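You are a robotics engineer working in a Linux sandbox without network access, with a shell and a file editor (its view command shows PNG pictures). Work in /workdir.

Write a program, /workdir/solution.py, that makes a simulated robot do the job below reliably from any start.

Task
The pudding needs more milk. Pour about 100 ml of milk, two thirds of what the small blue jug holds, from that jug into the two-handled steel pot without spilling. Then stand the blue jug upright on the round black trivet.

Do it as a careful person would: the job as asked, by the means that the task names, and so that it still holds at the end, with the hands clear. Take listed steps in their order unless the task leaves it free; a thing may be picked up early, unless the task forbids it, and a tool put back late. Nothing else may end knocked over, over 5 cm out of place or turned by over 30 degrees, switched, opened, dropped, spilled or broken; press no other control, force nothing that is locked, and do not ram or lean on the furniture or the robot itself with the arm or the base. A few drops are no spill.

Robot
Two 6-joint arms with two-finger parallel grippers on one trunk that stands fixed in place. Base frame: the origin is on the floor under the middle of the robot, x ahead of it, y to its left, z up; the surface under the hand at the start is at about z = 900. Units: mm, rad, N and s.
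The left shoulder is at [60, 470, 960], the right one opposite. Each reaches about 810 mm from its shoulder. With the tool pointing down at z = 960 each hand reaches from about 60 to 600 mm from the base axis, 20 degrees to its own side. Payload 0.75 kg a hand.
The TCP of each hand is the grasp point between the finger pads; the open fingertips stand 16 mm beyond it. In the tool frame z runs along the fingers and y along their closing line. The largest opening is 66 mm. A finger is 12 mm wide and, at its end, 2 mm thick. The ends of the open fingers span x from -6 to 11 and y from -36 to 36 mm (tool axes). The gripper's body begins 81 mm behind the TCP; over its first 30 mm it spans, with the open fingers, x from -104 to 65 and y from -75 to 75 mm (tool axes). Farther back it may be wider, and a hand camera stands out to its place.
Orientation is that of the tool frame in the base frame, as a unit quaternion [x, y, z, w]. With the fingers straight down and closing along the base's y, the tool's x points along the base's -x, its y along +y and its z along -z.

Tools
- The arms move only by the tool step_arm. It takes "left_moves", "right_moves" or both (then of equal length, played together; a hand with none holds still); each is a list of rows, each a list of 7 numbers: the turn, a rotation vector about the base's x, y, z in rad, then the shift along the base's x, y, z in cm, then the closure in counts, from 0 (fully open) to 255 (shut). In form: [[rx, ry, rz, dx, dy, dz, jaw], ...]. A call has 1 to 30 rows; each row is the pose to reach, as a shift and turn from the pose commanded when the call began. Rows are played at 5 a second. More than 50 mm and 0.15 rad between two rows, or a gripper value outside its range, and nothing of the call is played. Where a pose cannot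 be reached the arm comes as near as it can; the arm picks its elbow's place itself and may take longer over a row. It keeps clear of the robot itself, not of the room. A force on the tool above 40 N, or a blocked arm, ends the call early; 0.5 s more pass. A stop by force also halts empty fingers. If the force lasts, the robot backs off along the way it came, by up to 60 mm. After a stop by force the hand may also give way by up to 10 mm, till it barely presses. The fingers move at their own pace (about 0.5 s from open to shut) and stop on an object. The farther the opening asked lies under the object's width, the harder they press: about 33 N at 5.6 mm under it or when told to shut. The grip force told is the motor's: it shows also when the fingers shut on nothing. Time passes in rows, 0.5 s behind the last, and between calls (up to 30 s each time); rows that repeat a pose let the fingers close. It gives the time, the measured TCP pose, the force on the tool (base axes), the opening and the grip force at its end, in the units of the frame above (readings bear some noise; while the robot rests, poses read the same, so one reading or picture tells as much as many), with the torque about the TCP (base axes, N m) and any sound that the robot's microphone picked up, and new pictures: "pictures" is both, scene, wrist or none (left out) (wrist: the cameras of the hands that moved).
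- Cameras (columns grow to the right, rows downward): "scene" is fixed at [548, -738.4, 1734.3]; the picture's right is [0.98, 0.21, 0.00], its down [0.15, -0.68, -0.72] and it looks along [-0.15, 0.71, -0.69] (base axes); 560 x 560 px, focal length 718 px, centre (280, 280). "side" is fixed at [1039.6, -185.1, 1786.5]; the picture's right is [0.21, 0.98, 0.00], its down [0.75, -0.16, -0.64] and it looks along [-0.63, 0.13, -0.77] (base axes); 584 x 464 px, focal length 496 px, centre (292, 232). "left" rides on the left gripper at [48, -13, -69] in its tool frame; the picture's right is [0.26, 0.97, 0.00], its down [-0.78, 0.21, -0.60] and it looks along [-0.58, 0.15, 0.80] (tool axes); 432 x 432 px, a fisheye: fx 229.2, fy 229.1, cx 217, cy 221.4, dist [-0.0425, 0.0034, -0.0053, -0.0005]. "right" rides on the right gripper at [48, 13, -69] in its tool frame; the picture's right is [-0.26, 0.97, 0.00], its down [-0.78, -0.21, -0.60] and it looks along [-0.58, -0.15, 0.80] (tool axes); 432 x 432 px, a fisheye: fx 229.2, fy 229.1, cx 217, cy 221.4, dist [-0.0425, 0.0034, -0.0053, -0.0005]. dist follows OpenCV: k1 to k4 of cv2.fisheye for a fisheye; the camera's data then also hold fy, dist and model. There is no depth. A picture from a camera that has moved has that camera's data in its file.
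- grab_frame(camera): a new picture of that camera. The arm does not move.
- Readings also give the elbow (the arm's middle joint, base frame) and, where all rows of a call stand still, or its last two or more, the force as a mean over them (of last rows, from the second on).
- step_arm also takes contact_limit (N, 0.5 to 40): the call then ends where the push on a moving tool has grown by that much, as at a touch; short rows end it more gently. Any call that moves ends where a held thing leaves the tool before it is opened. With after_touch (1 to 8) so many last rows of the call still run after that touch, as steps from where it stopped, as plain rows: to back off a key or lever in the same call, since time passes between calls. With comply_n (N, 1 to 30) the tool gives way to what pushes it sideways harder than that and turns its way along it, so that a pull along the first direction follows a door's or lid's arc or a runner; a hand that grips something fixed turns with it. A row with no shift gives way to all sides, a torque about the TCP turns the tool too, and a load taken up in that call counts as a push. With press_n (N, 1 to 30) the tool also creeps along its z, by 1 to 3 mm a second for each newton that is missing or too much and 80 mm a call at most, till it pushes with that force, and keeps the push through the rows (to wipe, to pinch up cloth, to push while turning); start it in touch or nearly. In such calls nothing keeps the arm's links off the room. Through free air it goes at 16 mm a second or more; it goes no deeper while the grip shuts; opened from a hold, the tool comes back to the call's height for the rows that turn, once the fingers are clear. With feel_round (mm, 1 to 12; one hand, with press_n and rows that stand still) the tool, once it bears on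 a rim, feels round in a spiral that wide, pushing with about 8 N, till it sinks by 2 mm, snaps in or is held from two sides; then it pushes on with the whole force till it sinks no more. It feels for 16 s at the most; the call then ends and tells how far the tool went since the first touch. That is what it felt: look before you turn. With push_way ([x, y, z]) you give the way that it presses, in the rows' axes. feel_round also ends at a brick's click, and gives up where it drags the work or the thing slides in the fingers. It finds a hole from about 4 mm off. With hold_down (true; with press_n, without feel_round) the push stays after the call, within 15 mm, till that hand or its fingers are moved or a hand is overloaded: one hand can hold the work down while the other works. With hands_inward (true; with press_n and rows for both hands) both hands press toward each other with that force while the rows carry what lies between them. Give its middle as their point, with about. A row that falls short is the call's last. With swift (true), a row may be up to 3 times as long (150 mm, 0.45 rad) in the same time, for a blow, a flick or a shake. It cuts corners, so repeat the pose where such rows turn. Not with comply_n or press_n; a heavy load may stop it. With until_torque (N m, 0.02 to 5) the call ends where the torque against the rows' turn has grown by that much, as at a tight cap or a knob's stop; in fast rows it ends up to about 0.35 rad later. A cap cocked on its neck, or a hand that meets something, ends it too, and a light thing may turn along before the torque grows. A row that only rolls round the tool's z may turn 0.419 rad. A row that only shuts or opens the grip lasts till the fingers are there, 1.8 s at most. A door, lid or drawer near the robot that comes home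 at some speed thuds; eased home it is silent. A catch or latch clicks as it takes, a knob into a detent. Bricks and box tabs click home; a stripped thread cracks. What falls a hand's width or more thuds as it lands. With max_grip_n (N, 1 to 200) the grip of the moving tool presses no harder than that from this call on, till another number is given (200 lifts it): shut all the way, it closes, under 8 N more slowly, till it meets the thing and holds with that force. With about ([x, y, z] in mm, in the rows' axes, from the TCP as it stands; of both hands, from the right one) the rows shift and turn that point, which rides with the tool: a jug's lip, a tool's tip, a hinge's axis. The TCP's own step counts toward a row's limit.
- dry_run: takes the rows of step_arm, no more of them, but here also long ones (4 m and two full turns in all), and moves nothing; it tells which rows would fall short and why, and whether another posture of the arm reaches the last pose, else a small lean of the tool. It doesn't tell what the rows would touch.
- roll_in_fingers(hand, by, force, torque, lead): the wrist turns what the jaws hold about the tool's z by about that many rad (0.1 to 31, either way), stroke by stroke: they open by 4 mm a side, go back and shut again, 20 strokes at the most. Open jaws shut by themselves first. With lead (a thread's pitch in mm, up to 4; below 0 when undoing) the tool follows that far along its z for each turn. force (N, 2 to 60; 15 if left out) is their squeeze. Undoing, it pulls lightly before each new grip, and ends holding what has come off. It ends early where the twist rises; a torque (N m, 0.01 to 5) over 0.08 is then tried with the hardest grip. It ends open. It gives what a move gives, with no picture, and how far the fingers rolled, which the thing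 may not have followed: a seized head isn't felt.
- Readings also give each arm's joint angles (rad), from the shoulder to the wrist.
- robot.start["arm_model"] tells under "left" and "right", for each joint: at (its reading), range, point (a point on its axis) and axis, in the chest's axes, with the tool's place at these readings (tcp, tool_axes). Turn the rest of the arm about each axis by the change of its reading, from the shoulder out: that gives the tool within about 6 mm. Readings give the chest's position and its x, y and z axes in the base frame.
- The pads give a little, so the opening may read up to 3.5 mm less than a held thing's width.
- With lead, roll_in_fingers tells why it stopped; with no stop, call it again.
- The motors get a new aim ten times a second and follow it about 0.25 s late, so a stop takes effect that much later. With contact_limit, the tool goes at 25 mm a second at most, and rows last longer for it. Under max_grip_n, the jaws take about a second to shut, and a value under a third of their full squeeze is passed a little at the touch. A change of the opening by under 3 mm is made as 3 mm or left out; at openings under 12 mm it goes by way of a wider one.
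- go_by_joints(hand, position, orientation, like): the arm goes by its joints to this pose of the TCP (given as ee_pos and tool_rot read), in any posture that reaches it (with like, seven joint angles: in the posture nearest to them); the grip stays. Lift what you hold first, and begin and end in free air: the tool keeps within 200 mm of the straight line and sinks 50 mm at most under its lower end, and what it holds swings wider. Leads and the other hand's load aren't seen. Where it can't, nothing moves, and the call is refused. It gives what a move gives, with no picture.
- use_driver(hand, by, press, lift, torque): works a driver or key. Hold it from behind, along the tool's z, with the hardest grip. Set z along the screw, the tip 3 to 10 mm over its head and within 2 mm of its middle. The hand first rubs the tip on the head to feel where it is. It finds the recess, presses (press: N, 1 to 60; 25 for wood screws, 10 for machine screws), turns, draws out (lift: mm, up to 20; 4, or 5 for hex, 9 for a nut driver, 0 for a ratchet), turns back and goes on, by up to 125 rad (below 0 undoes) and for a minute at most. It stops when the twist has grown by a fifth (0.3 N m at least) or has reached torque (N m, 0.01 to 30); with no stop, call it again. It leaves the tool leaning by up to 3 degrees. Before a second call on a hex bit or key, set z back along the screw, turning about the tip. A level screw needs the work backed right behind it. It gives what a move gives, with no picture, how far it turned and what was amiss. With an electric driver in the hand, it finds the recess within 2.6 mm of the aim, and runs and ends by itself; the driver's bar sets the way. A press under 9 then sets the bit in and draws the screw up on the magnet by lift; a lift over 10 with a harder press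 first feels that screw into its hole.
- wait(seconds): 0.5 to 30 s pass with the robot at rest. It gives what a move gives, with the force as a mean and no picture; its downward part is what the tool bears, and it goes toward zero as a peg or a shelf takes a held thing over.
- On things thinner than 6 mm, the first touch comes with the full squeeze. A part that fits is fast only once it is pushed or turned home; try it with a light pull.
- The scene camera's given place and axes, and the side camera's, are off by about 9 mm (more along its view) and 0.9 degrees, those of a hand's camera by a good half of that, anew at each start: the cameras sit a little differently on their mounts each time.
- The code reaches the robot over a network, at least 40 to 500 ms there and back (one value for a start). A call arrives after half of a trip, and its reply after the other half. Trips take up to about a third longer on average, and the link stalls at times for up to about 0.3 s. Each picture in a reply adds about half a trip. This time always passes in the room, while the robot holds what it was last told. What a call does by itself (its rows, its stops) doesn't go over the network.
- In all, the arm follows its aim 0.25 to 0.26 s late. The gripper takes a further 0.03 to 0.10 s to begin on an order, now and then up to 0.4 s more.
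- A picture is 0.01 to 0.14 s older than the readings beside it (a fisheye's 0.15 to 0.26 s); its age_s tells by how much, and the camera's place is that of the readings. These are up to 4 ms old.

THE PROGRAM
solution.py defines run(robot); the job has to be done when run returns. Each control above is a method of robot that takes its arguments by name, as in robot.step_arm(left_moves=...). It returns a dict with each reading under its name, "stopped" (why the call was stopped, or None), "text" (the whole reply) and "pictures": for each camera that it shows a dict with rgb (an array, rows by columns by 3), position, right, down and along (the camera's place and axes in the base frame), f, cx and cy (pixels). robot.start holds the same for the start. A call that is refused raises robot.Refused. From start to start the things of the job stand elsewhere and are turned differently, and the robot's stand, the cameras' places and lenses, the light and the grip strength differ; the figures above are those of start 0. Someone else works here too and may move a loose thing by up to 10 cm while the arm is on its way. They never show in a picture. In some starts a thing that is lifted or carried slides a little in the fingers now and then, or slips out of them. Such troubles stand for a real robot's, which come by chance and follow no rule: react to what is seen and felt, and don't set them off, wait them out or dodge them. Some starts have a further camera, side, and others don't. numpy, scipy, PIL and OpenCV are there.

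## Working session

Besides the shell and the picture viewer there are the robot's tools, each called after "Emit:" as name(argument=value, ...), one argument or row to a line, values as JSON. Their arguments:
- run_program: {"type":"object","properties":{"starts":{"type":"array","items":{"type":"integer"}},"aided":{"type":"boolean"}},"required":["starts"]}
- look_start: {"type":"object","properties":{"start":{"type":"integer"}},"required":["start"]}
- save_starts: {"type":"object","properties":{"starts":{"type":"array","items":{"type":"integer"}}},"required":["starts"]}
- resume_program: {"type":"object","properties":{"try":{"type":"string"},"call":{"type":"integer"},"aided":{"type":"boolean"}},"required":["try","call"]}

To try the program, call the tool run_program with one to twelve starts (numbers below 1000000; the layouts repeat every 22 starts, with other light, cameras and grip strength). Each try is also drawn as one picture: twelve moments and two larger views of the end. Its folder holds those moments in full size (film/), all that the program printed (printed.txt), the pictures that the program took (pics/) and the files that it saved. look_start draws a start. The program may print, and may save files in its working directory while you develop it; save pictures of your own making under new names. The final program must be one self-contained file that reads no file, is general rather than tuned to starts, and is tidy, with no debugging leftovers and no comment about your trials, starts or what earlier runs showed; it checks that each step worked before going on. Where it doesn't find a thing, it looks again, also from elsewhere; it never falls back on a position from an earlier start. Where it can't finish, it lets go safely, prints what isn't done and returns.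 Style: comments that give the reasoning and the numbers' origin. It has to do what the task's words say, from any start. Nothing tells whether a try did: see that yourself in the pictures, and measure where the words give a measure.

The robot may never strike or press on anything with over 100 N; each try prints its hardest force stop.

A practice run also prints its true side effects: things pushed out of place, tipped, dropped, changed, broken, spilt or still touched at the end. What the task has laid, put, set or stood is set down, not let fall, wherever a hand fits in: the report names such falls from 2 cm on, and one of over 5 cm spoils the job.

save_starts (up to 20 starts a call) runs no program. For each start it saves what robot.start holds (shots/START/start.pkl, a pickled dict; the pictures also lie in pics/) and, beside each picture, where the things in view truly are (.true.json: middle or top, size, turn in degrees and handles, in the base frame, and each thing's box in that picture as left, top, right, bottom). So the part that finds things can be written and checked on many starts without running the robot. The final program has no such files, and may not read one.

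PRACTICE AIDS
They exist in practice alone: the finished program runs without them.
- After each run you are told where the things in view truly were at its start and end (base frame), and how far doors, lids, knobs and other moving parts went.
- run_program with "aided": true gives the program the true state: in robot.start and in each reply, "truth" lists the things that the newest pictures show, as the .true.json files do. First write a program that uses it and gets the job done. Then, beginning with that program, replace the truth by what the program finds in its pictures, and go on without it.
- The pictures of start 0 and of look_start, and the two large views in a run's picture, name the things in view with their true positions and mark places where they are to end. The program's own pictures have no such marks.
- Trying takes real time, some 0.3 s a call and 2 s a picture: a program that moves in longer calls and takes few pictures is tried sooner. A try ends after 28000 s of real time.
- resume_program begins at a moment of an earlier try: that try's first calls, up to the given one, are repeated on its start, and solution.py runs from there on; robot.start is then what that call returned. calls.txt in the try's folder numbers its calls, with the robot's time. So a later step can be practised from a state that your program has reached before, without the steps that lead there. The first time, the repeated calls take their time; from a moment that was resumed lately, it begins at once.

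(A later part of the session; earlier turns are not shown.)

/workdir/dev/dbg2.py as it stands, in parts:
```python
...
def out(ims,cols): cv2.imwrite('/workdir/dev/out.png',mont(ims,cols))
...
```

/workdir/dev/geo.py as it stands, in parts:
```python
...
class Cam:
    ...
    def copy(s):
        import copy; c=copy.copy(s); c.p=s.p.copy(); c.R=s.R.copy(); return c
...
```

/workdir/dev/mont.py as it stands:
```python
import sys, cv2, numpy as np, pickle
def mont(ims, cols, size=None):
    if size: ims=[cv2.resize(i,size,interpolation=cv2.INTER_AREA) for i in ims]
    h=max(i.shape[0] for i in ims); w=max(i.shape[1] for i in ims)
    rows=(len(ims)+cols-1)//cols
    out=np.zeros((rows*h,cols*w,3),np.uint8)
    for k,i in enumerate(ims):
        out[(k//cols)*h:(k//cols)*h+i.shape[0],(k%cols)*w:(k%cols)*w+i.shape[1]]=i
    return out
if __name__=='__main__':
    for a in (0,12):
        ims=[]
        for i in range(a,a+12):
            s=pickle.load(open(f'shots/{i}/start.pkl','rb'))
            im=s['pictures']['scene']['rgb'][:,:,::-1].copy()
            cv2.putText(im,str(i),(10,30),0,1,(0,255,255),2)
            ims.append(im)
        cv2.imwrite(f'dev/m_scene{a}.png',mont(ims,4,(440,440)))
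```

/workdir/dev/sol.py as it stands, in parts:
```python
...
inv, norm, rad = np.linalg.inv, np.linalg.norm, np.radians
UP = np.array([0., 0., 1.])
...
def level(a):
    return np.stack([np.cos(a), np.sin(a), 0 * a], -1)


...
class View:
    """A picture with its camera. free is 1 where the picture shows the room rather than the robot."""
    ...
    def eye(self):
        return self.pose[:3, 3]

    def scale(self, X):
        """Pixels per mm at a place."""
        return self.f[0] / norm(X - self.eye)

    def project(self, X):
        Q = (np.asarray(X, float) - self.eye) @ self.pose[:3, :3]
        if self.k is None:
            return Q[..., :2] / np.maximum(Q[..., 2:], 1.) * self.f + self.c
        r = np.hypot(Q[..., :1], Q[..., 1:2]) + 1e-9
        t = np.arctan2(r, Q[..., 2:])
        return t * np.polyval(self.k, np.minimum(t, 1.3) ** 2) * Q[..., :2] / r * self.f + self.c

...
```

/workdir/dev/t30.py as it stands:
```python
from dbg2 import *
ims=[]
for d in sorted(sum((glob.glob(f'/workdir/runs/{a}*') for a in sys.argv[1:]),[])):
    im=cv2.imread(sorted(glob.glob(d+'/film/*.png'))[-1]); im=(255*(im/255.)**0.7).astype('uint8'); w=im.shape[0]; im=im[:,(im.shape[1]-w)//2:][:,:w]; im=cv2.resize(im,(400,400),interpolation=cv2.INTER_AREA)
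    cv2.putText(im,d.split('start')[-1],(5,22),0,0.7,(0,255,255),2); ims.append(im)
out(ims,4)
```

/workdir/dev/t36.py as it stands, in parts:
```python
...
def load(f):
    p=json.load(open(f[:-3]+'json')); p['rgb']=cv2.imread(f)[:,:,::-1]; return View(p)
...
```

```bash
cd /workdir/dev; python t30.py 045; cp out.png end045.png; python t29.py 045; cp out.png milk045.png; cat t52.py; python t52.py 045; cp out.png diff045.png
```

```text
045_start231 [('004', 150), ('072', 148), ('168', 47), ('223', 47)]
045_start232 [('003', 153), ('060', 149), ('107', 151), ('306', 51), ('311', None)]
045_start234 [('003', 152), ('060', 150), ('212', 44), ('218', None), ('268', None)]
045_start235 [('003', 150), ('104', None), ('108', 52)]
045_start236 [('003', 154), ('171', 48), ('227', 54)]
045_start237 [('003', 152), ('161', 61), ('226', None)]
045_start238 [('003', 148), ('062', 150), ('152', 51)]
045_start239 [('003', 149), ('013', 149), ('170', 48)]
045_start240 [('003', 148), ('164', 45)]
045_start241 [('003', 153), ('064', 152), ('209', 58), ('214', None)]
045_start242 [('003', 150), ('119', 142), ('212', 52), ('268', None), ('303', None), ('307', 64), ('353', None)]
045_start243 [('004', 155), ('056', 151), ('209', 59), ('215', None)]
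# first against last picture of the scene camera: what has changed on the counter
from dbg2 import *
ims=[]
for d in sorted(sum((glob.glob(f'/workdir/runs/{a}*') for a in sys.argv[1:]),[])):
    fs=sorted(glob.glob(d+'/pics/*_scene.png')); a,b=(np.log(cv2.GaussianBlur(cv2.imread(f).astype('float32').mean(2),(0,0),1)+10) for f in (fs[0],fs[-1]))
    e=b-a; e-=cv2.medianBlur(np.uint8(np.clip(128+200*e,0,255)),21)/200.-128/200.
    im=cv2.cvtColor(np.uint8(np.clip(128+900*e,0,255)),cv2.COLOR_GRAY2BGR); im=cv2.resize(im,(330,330),interpolation=cv2.INTER_AREA)
    n=open(d+'/printed.txt').read().count('slid'); cv2.putText(im,f"{d.split('start')[-1]} s{n}",(5,22),0,0.7,(0,255,255),2); ims.append(im)
out(ims,6)
```

View /workdir/dev/end045.png

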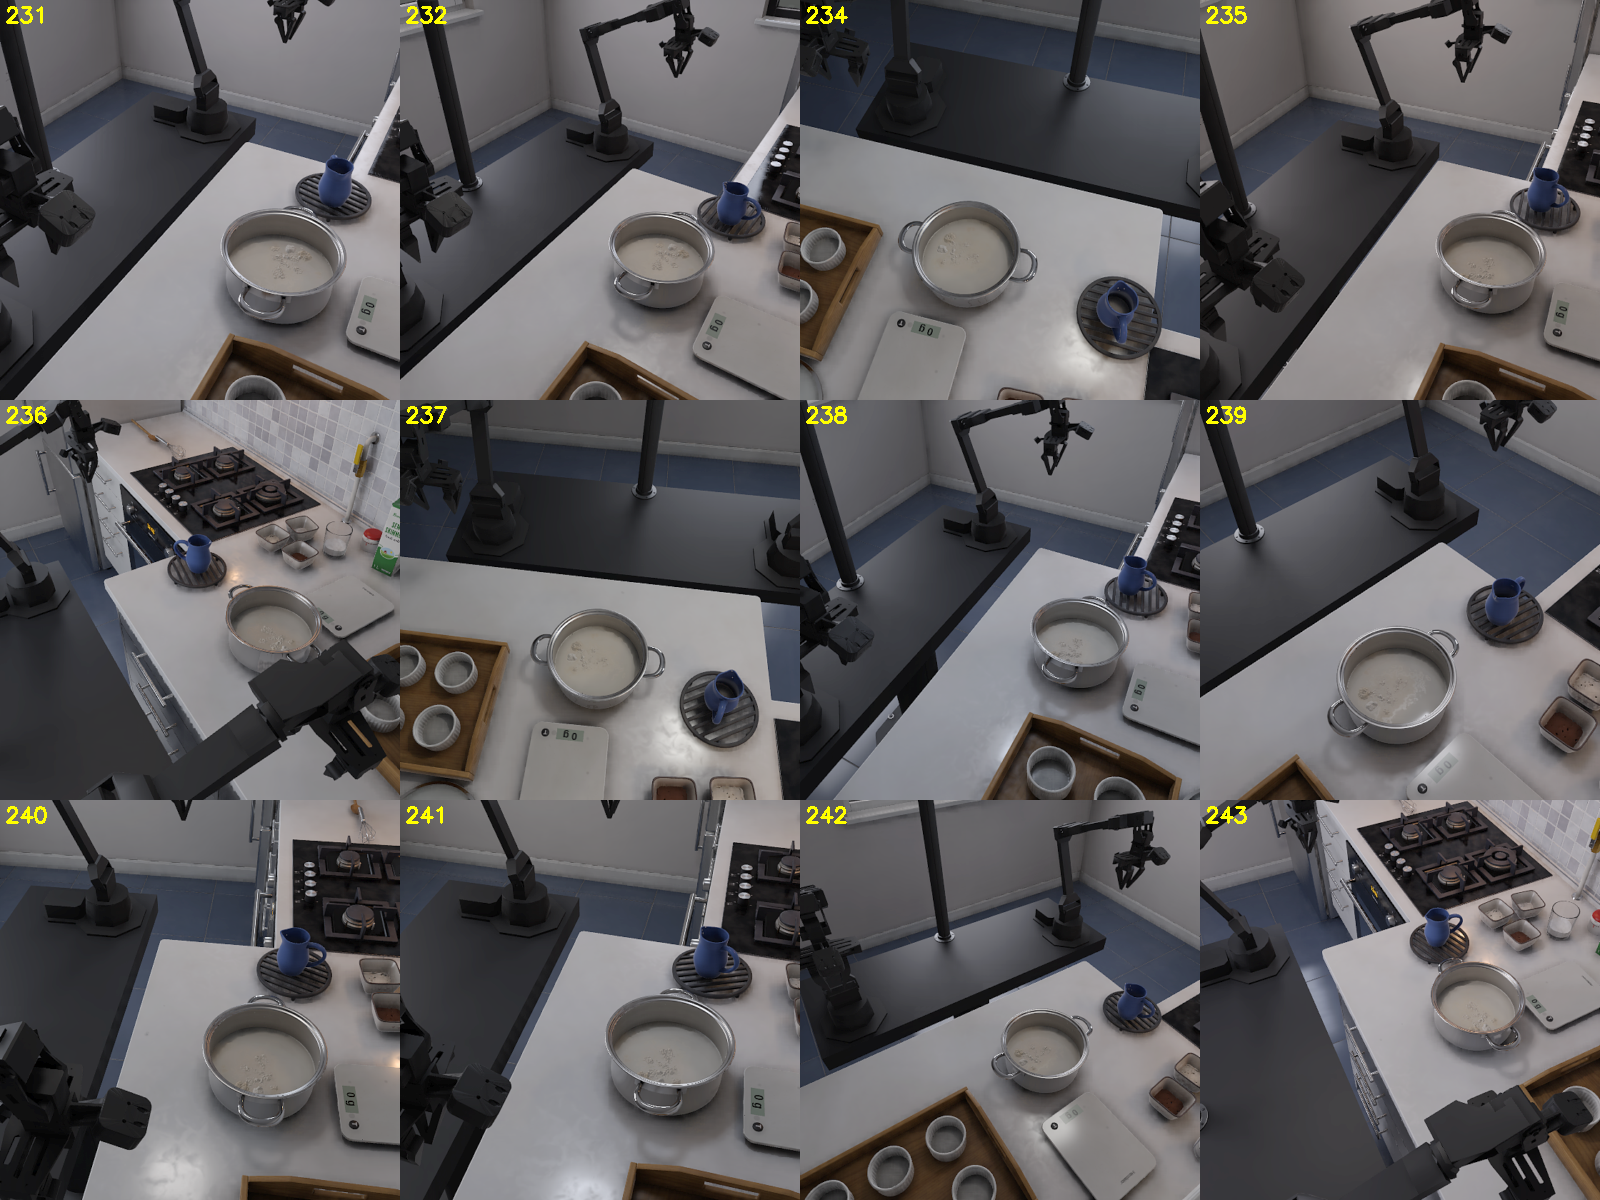

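View /workdir/dev/milk045.png

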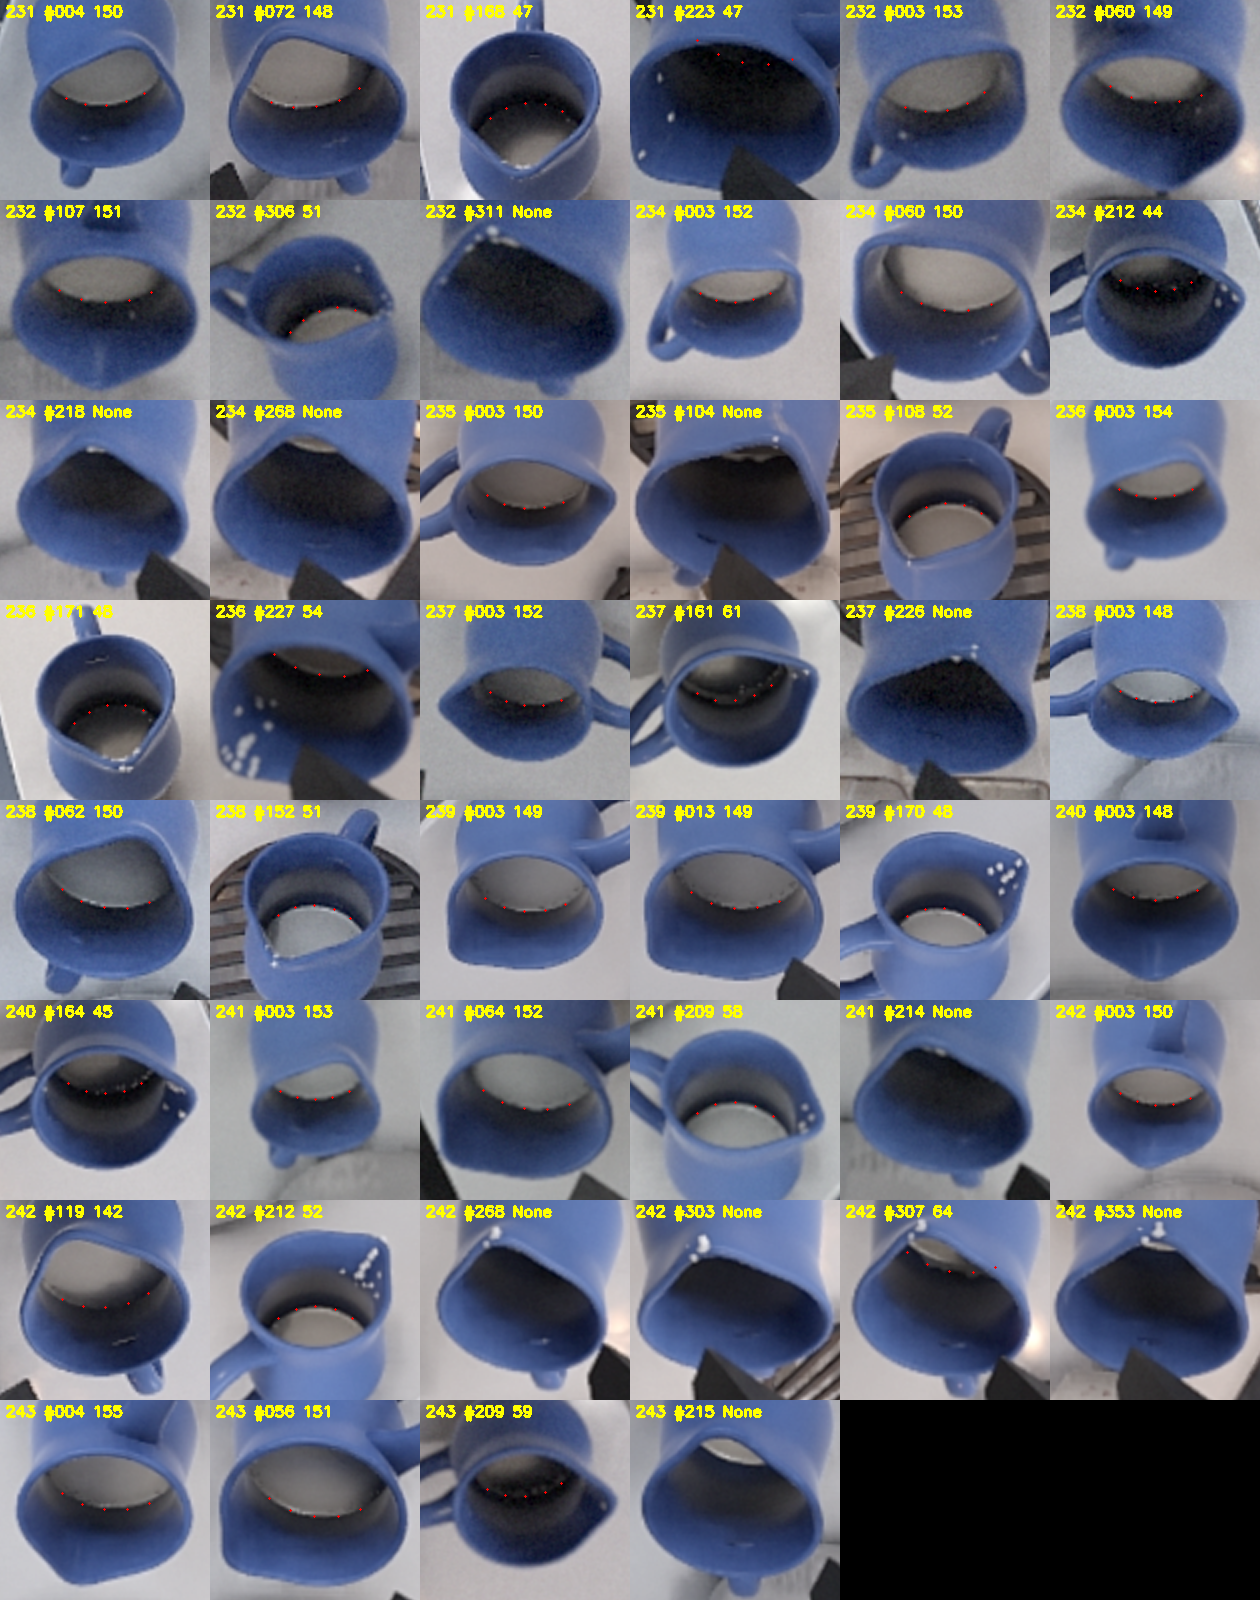

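View /workdir/dev/diff045.png

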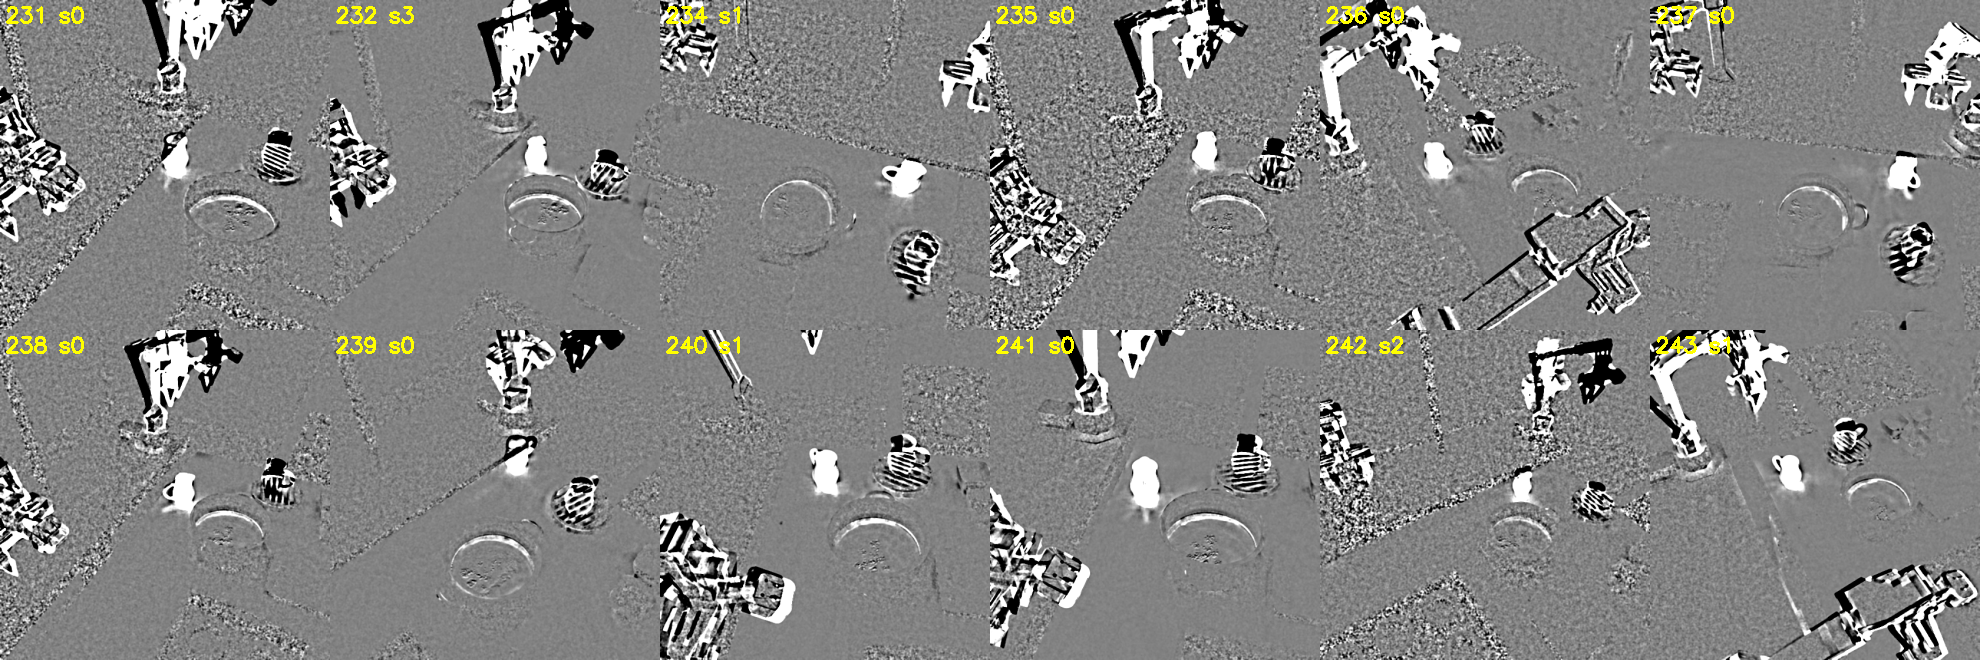

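```bash
cd /workdir/dev; cat > t55.py <<'EOF'
from dbg2 import *
import os
d='/workdir/runs/'+sys.argv[1]; pot=np.array(eval(sys.argv[2]),float); ears=rad(float(sys.argv[3])); ims=[]
for cam in ('scene','side'):
    fs=sorted(glob.glob(f'{d}/pics/*_{cam}.png'))
    if not fs: continue
    p=json.load(open(fs[0][:-3]+'json')); p['rgb']=cv2.imread(fs[0])[:,:,::-1]; v=View(p); a=v.grey
    res=[]
    for f in fs:
        b=np.log(cv2.GaussianBlur(cv2.imread(f).astype('float32'),(0,0),0.7).mean(2)+10); r=[]
        for s in (1,-1):
            c=v.project(pot+s*135*level(ears)-16*UP).astype(int); w=22
            A=a[c[1]-w:c[1]+w,c[0]-w:c[0]+w]; B=b[c[1]-w:c[1]+w,c[0]-w:c[0]+w]
            try: cc,W=cv2.findTransformECC(A.copy(),B.copy(),np.eye(2,3,dtype='float32'),cv2.MOTION_TRANSLATION,(3,50,1e-5),None,1)
            except cv2.error: cc,W=0,np.zeros((2,3))
            r.append(f'{W[0,2]/v.scale(pot):.1f},{W[1,2]/v.scale(pot):.1f}' if cc>0.95 else '-')
        res.append(os.path.basename(f)[:3]+':'+'|'.join(r))
    print(cam,'  '.join(res))
    c=v.project(pot).astype(int); w=int(200*v.scale(pot))
    A,B=(cv2.imread(f)[max(c[1]-w,0):c[1]+w,max(c[0]-w,0):c[0]+w] for f in (fs[0],fs[-1]))
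    ims+=[cv2.resize(x,(500,500),interpolation=cv2.INTER_CUBIC) for x in (A,B,np.uint8(np.clip(128+4*(B.astype(float)-A),0,255)))]
out(ims,3)
EOF
python t55.py 045_start232 "[532,-85,1001]" 89
```

```text
scene 000:0.0,0.0|0.0,0.0  001:0.0,0.0|0.0,0.0  004:0.0,-0.0|0.1,-0.0  031:0.0,-0.0|0.1,0.0  035:0.0,-0.0|0.1,-0.0  056:0.1,-0.1|-0.0,-0.0  081:0.1,-0.0|0.1,0.0  085:0.1,-0.1|0.1,-0.0  104:0.1,-0.1|0.1,-0.0  131:0.1,-0.1|0.1,-0.0  134:0.1,-0.0|0.1,-0.0  137:0.0,-0.0|0.1,-0.0  153:0.0,-0.1|0.0,-0.1  181:0.0,-0.1|-0.0,-0.0  184:0.0,-0.1|0.0,-0.0  204:0.0,-0.1|0.1,-0.0  226:0.0,-0.1|-  229:0.0,-0.1|0.1,-0.0  232:0.0,-0.1|-  236:0.0,-0.1|-  239:-|-  267:0.0,-0.1|-  270:0.0,-0.1|-  273:0.0,-0.1|-  276:0.0,-0.1|-  279:0.0,-0.1|0.0,-0.0  282:0.0,-0.1|0.0,-0.0  307:0.0,-0.0|0.1,-0.1  332:0.0,-0.1|0.1,-0.0  335:0.1,-0.1|0.1,0.0  338:-|0.1,0.0  341:-|0.2,0.0  345:-0.1,-0.1|0.1,-0.0  346:-0.0,-0.1|0.1,-0.0  360:-0.1,-0.1|0.1,-0.0  363:0.0,-0.0|0.1,0.0
side 000:0.0,-0.0|-0.0,0.0  005:0.0,0.0|-0.0,0.0  057:-0.0,-0.0|-0.0,0.0  105:-0.0,0.0|-0.0,0.1  154:0.0,0.0|0.0,0.1  205:-0.0,0.0|0.0,0.1  308:-0.0,0.0|-0.1,0.0  361:-|-0.1,0.0  364:-0.1,0.2|-0.1,0.0
```

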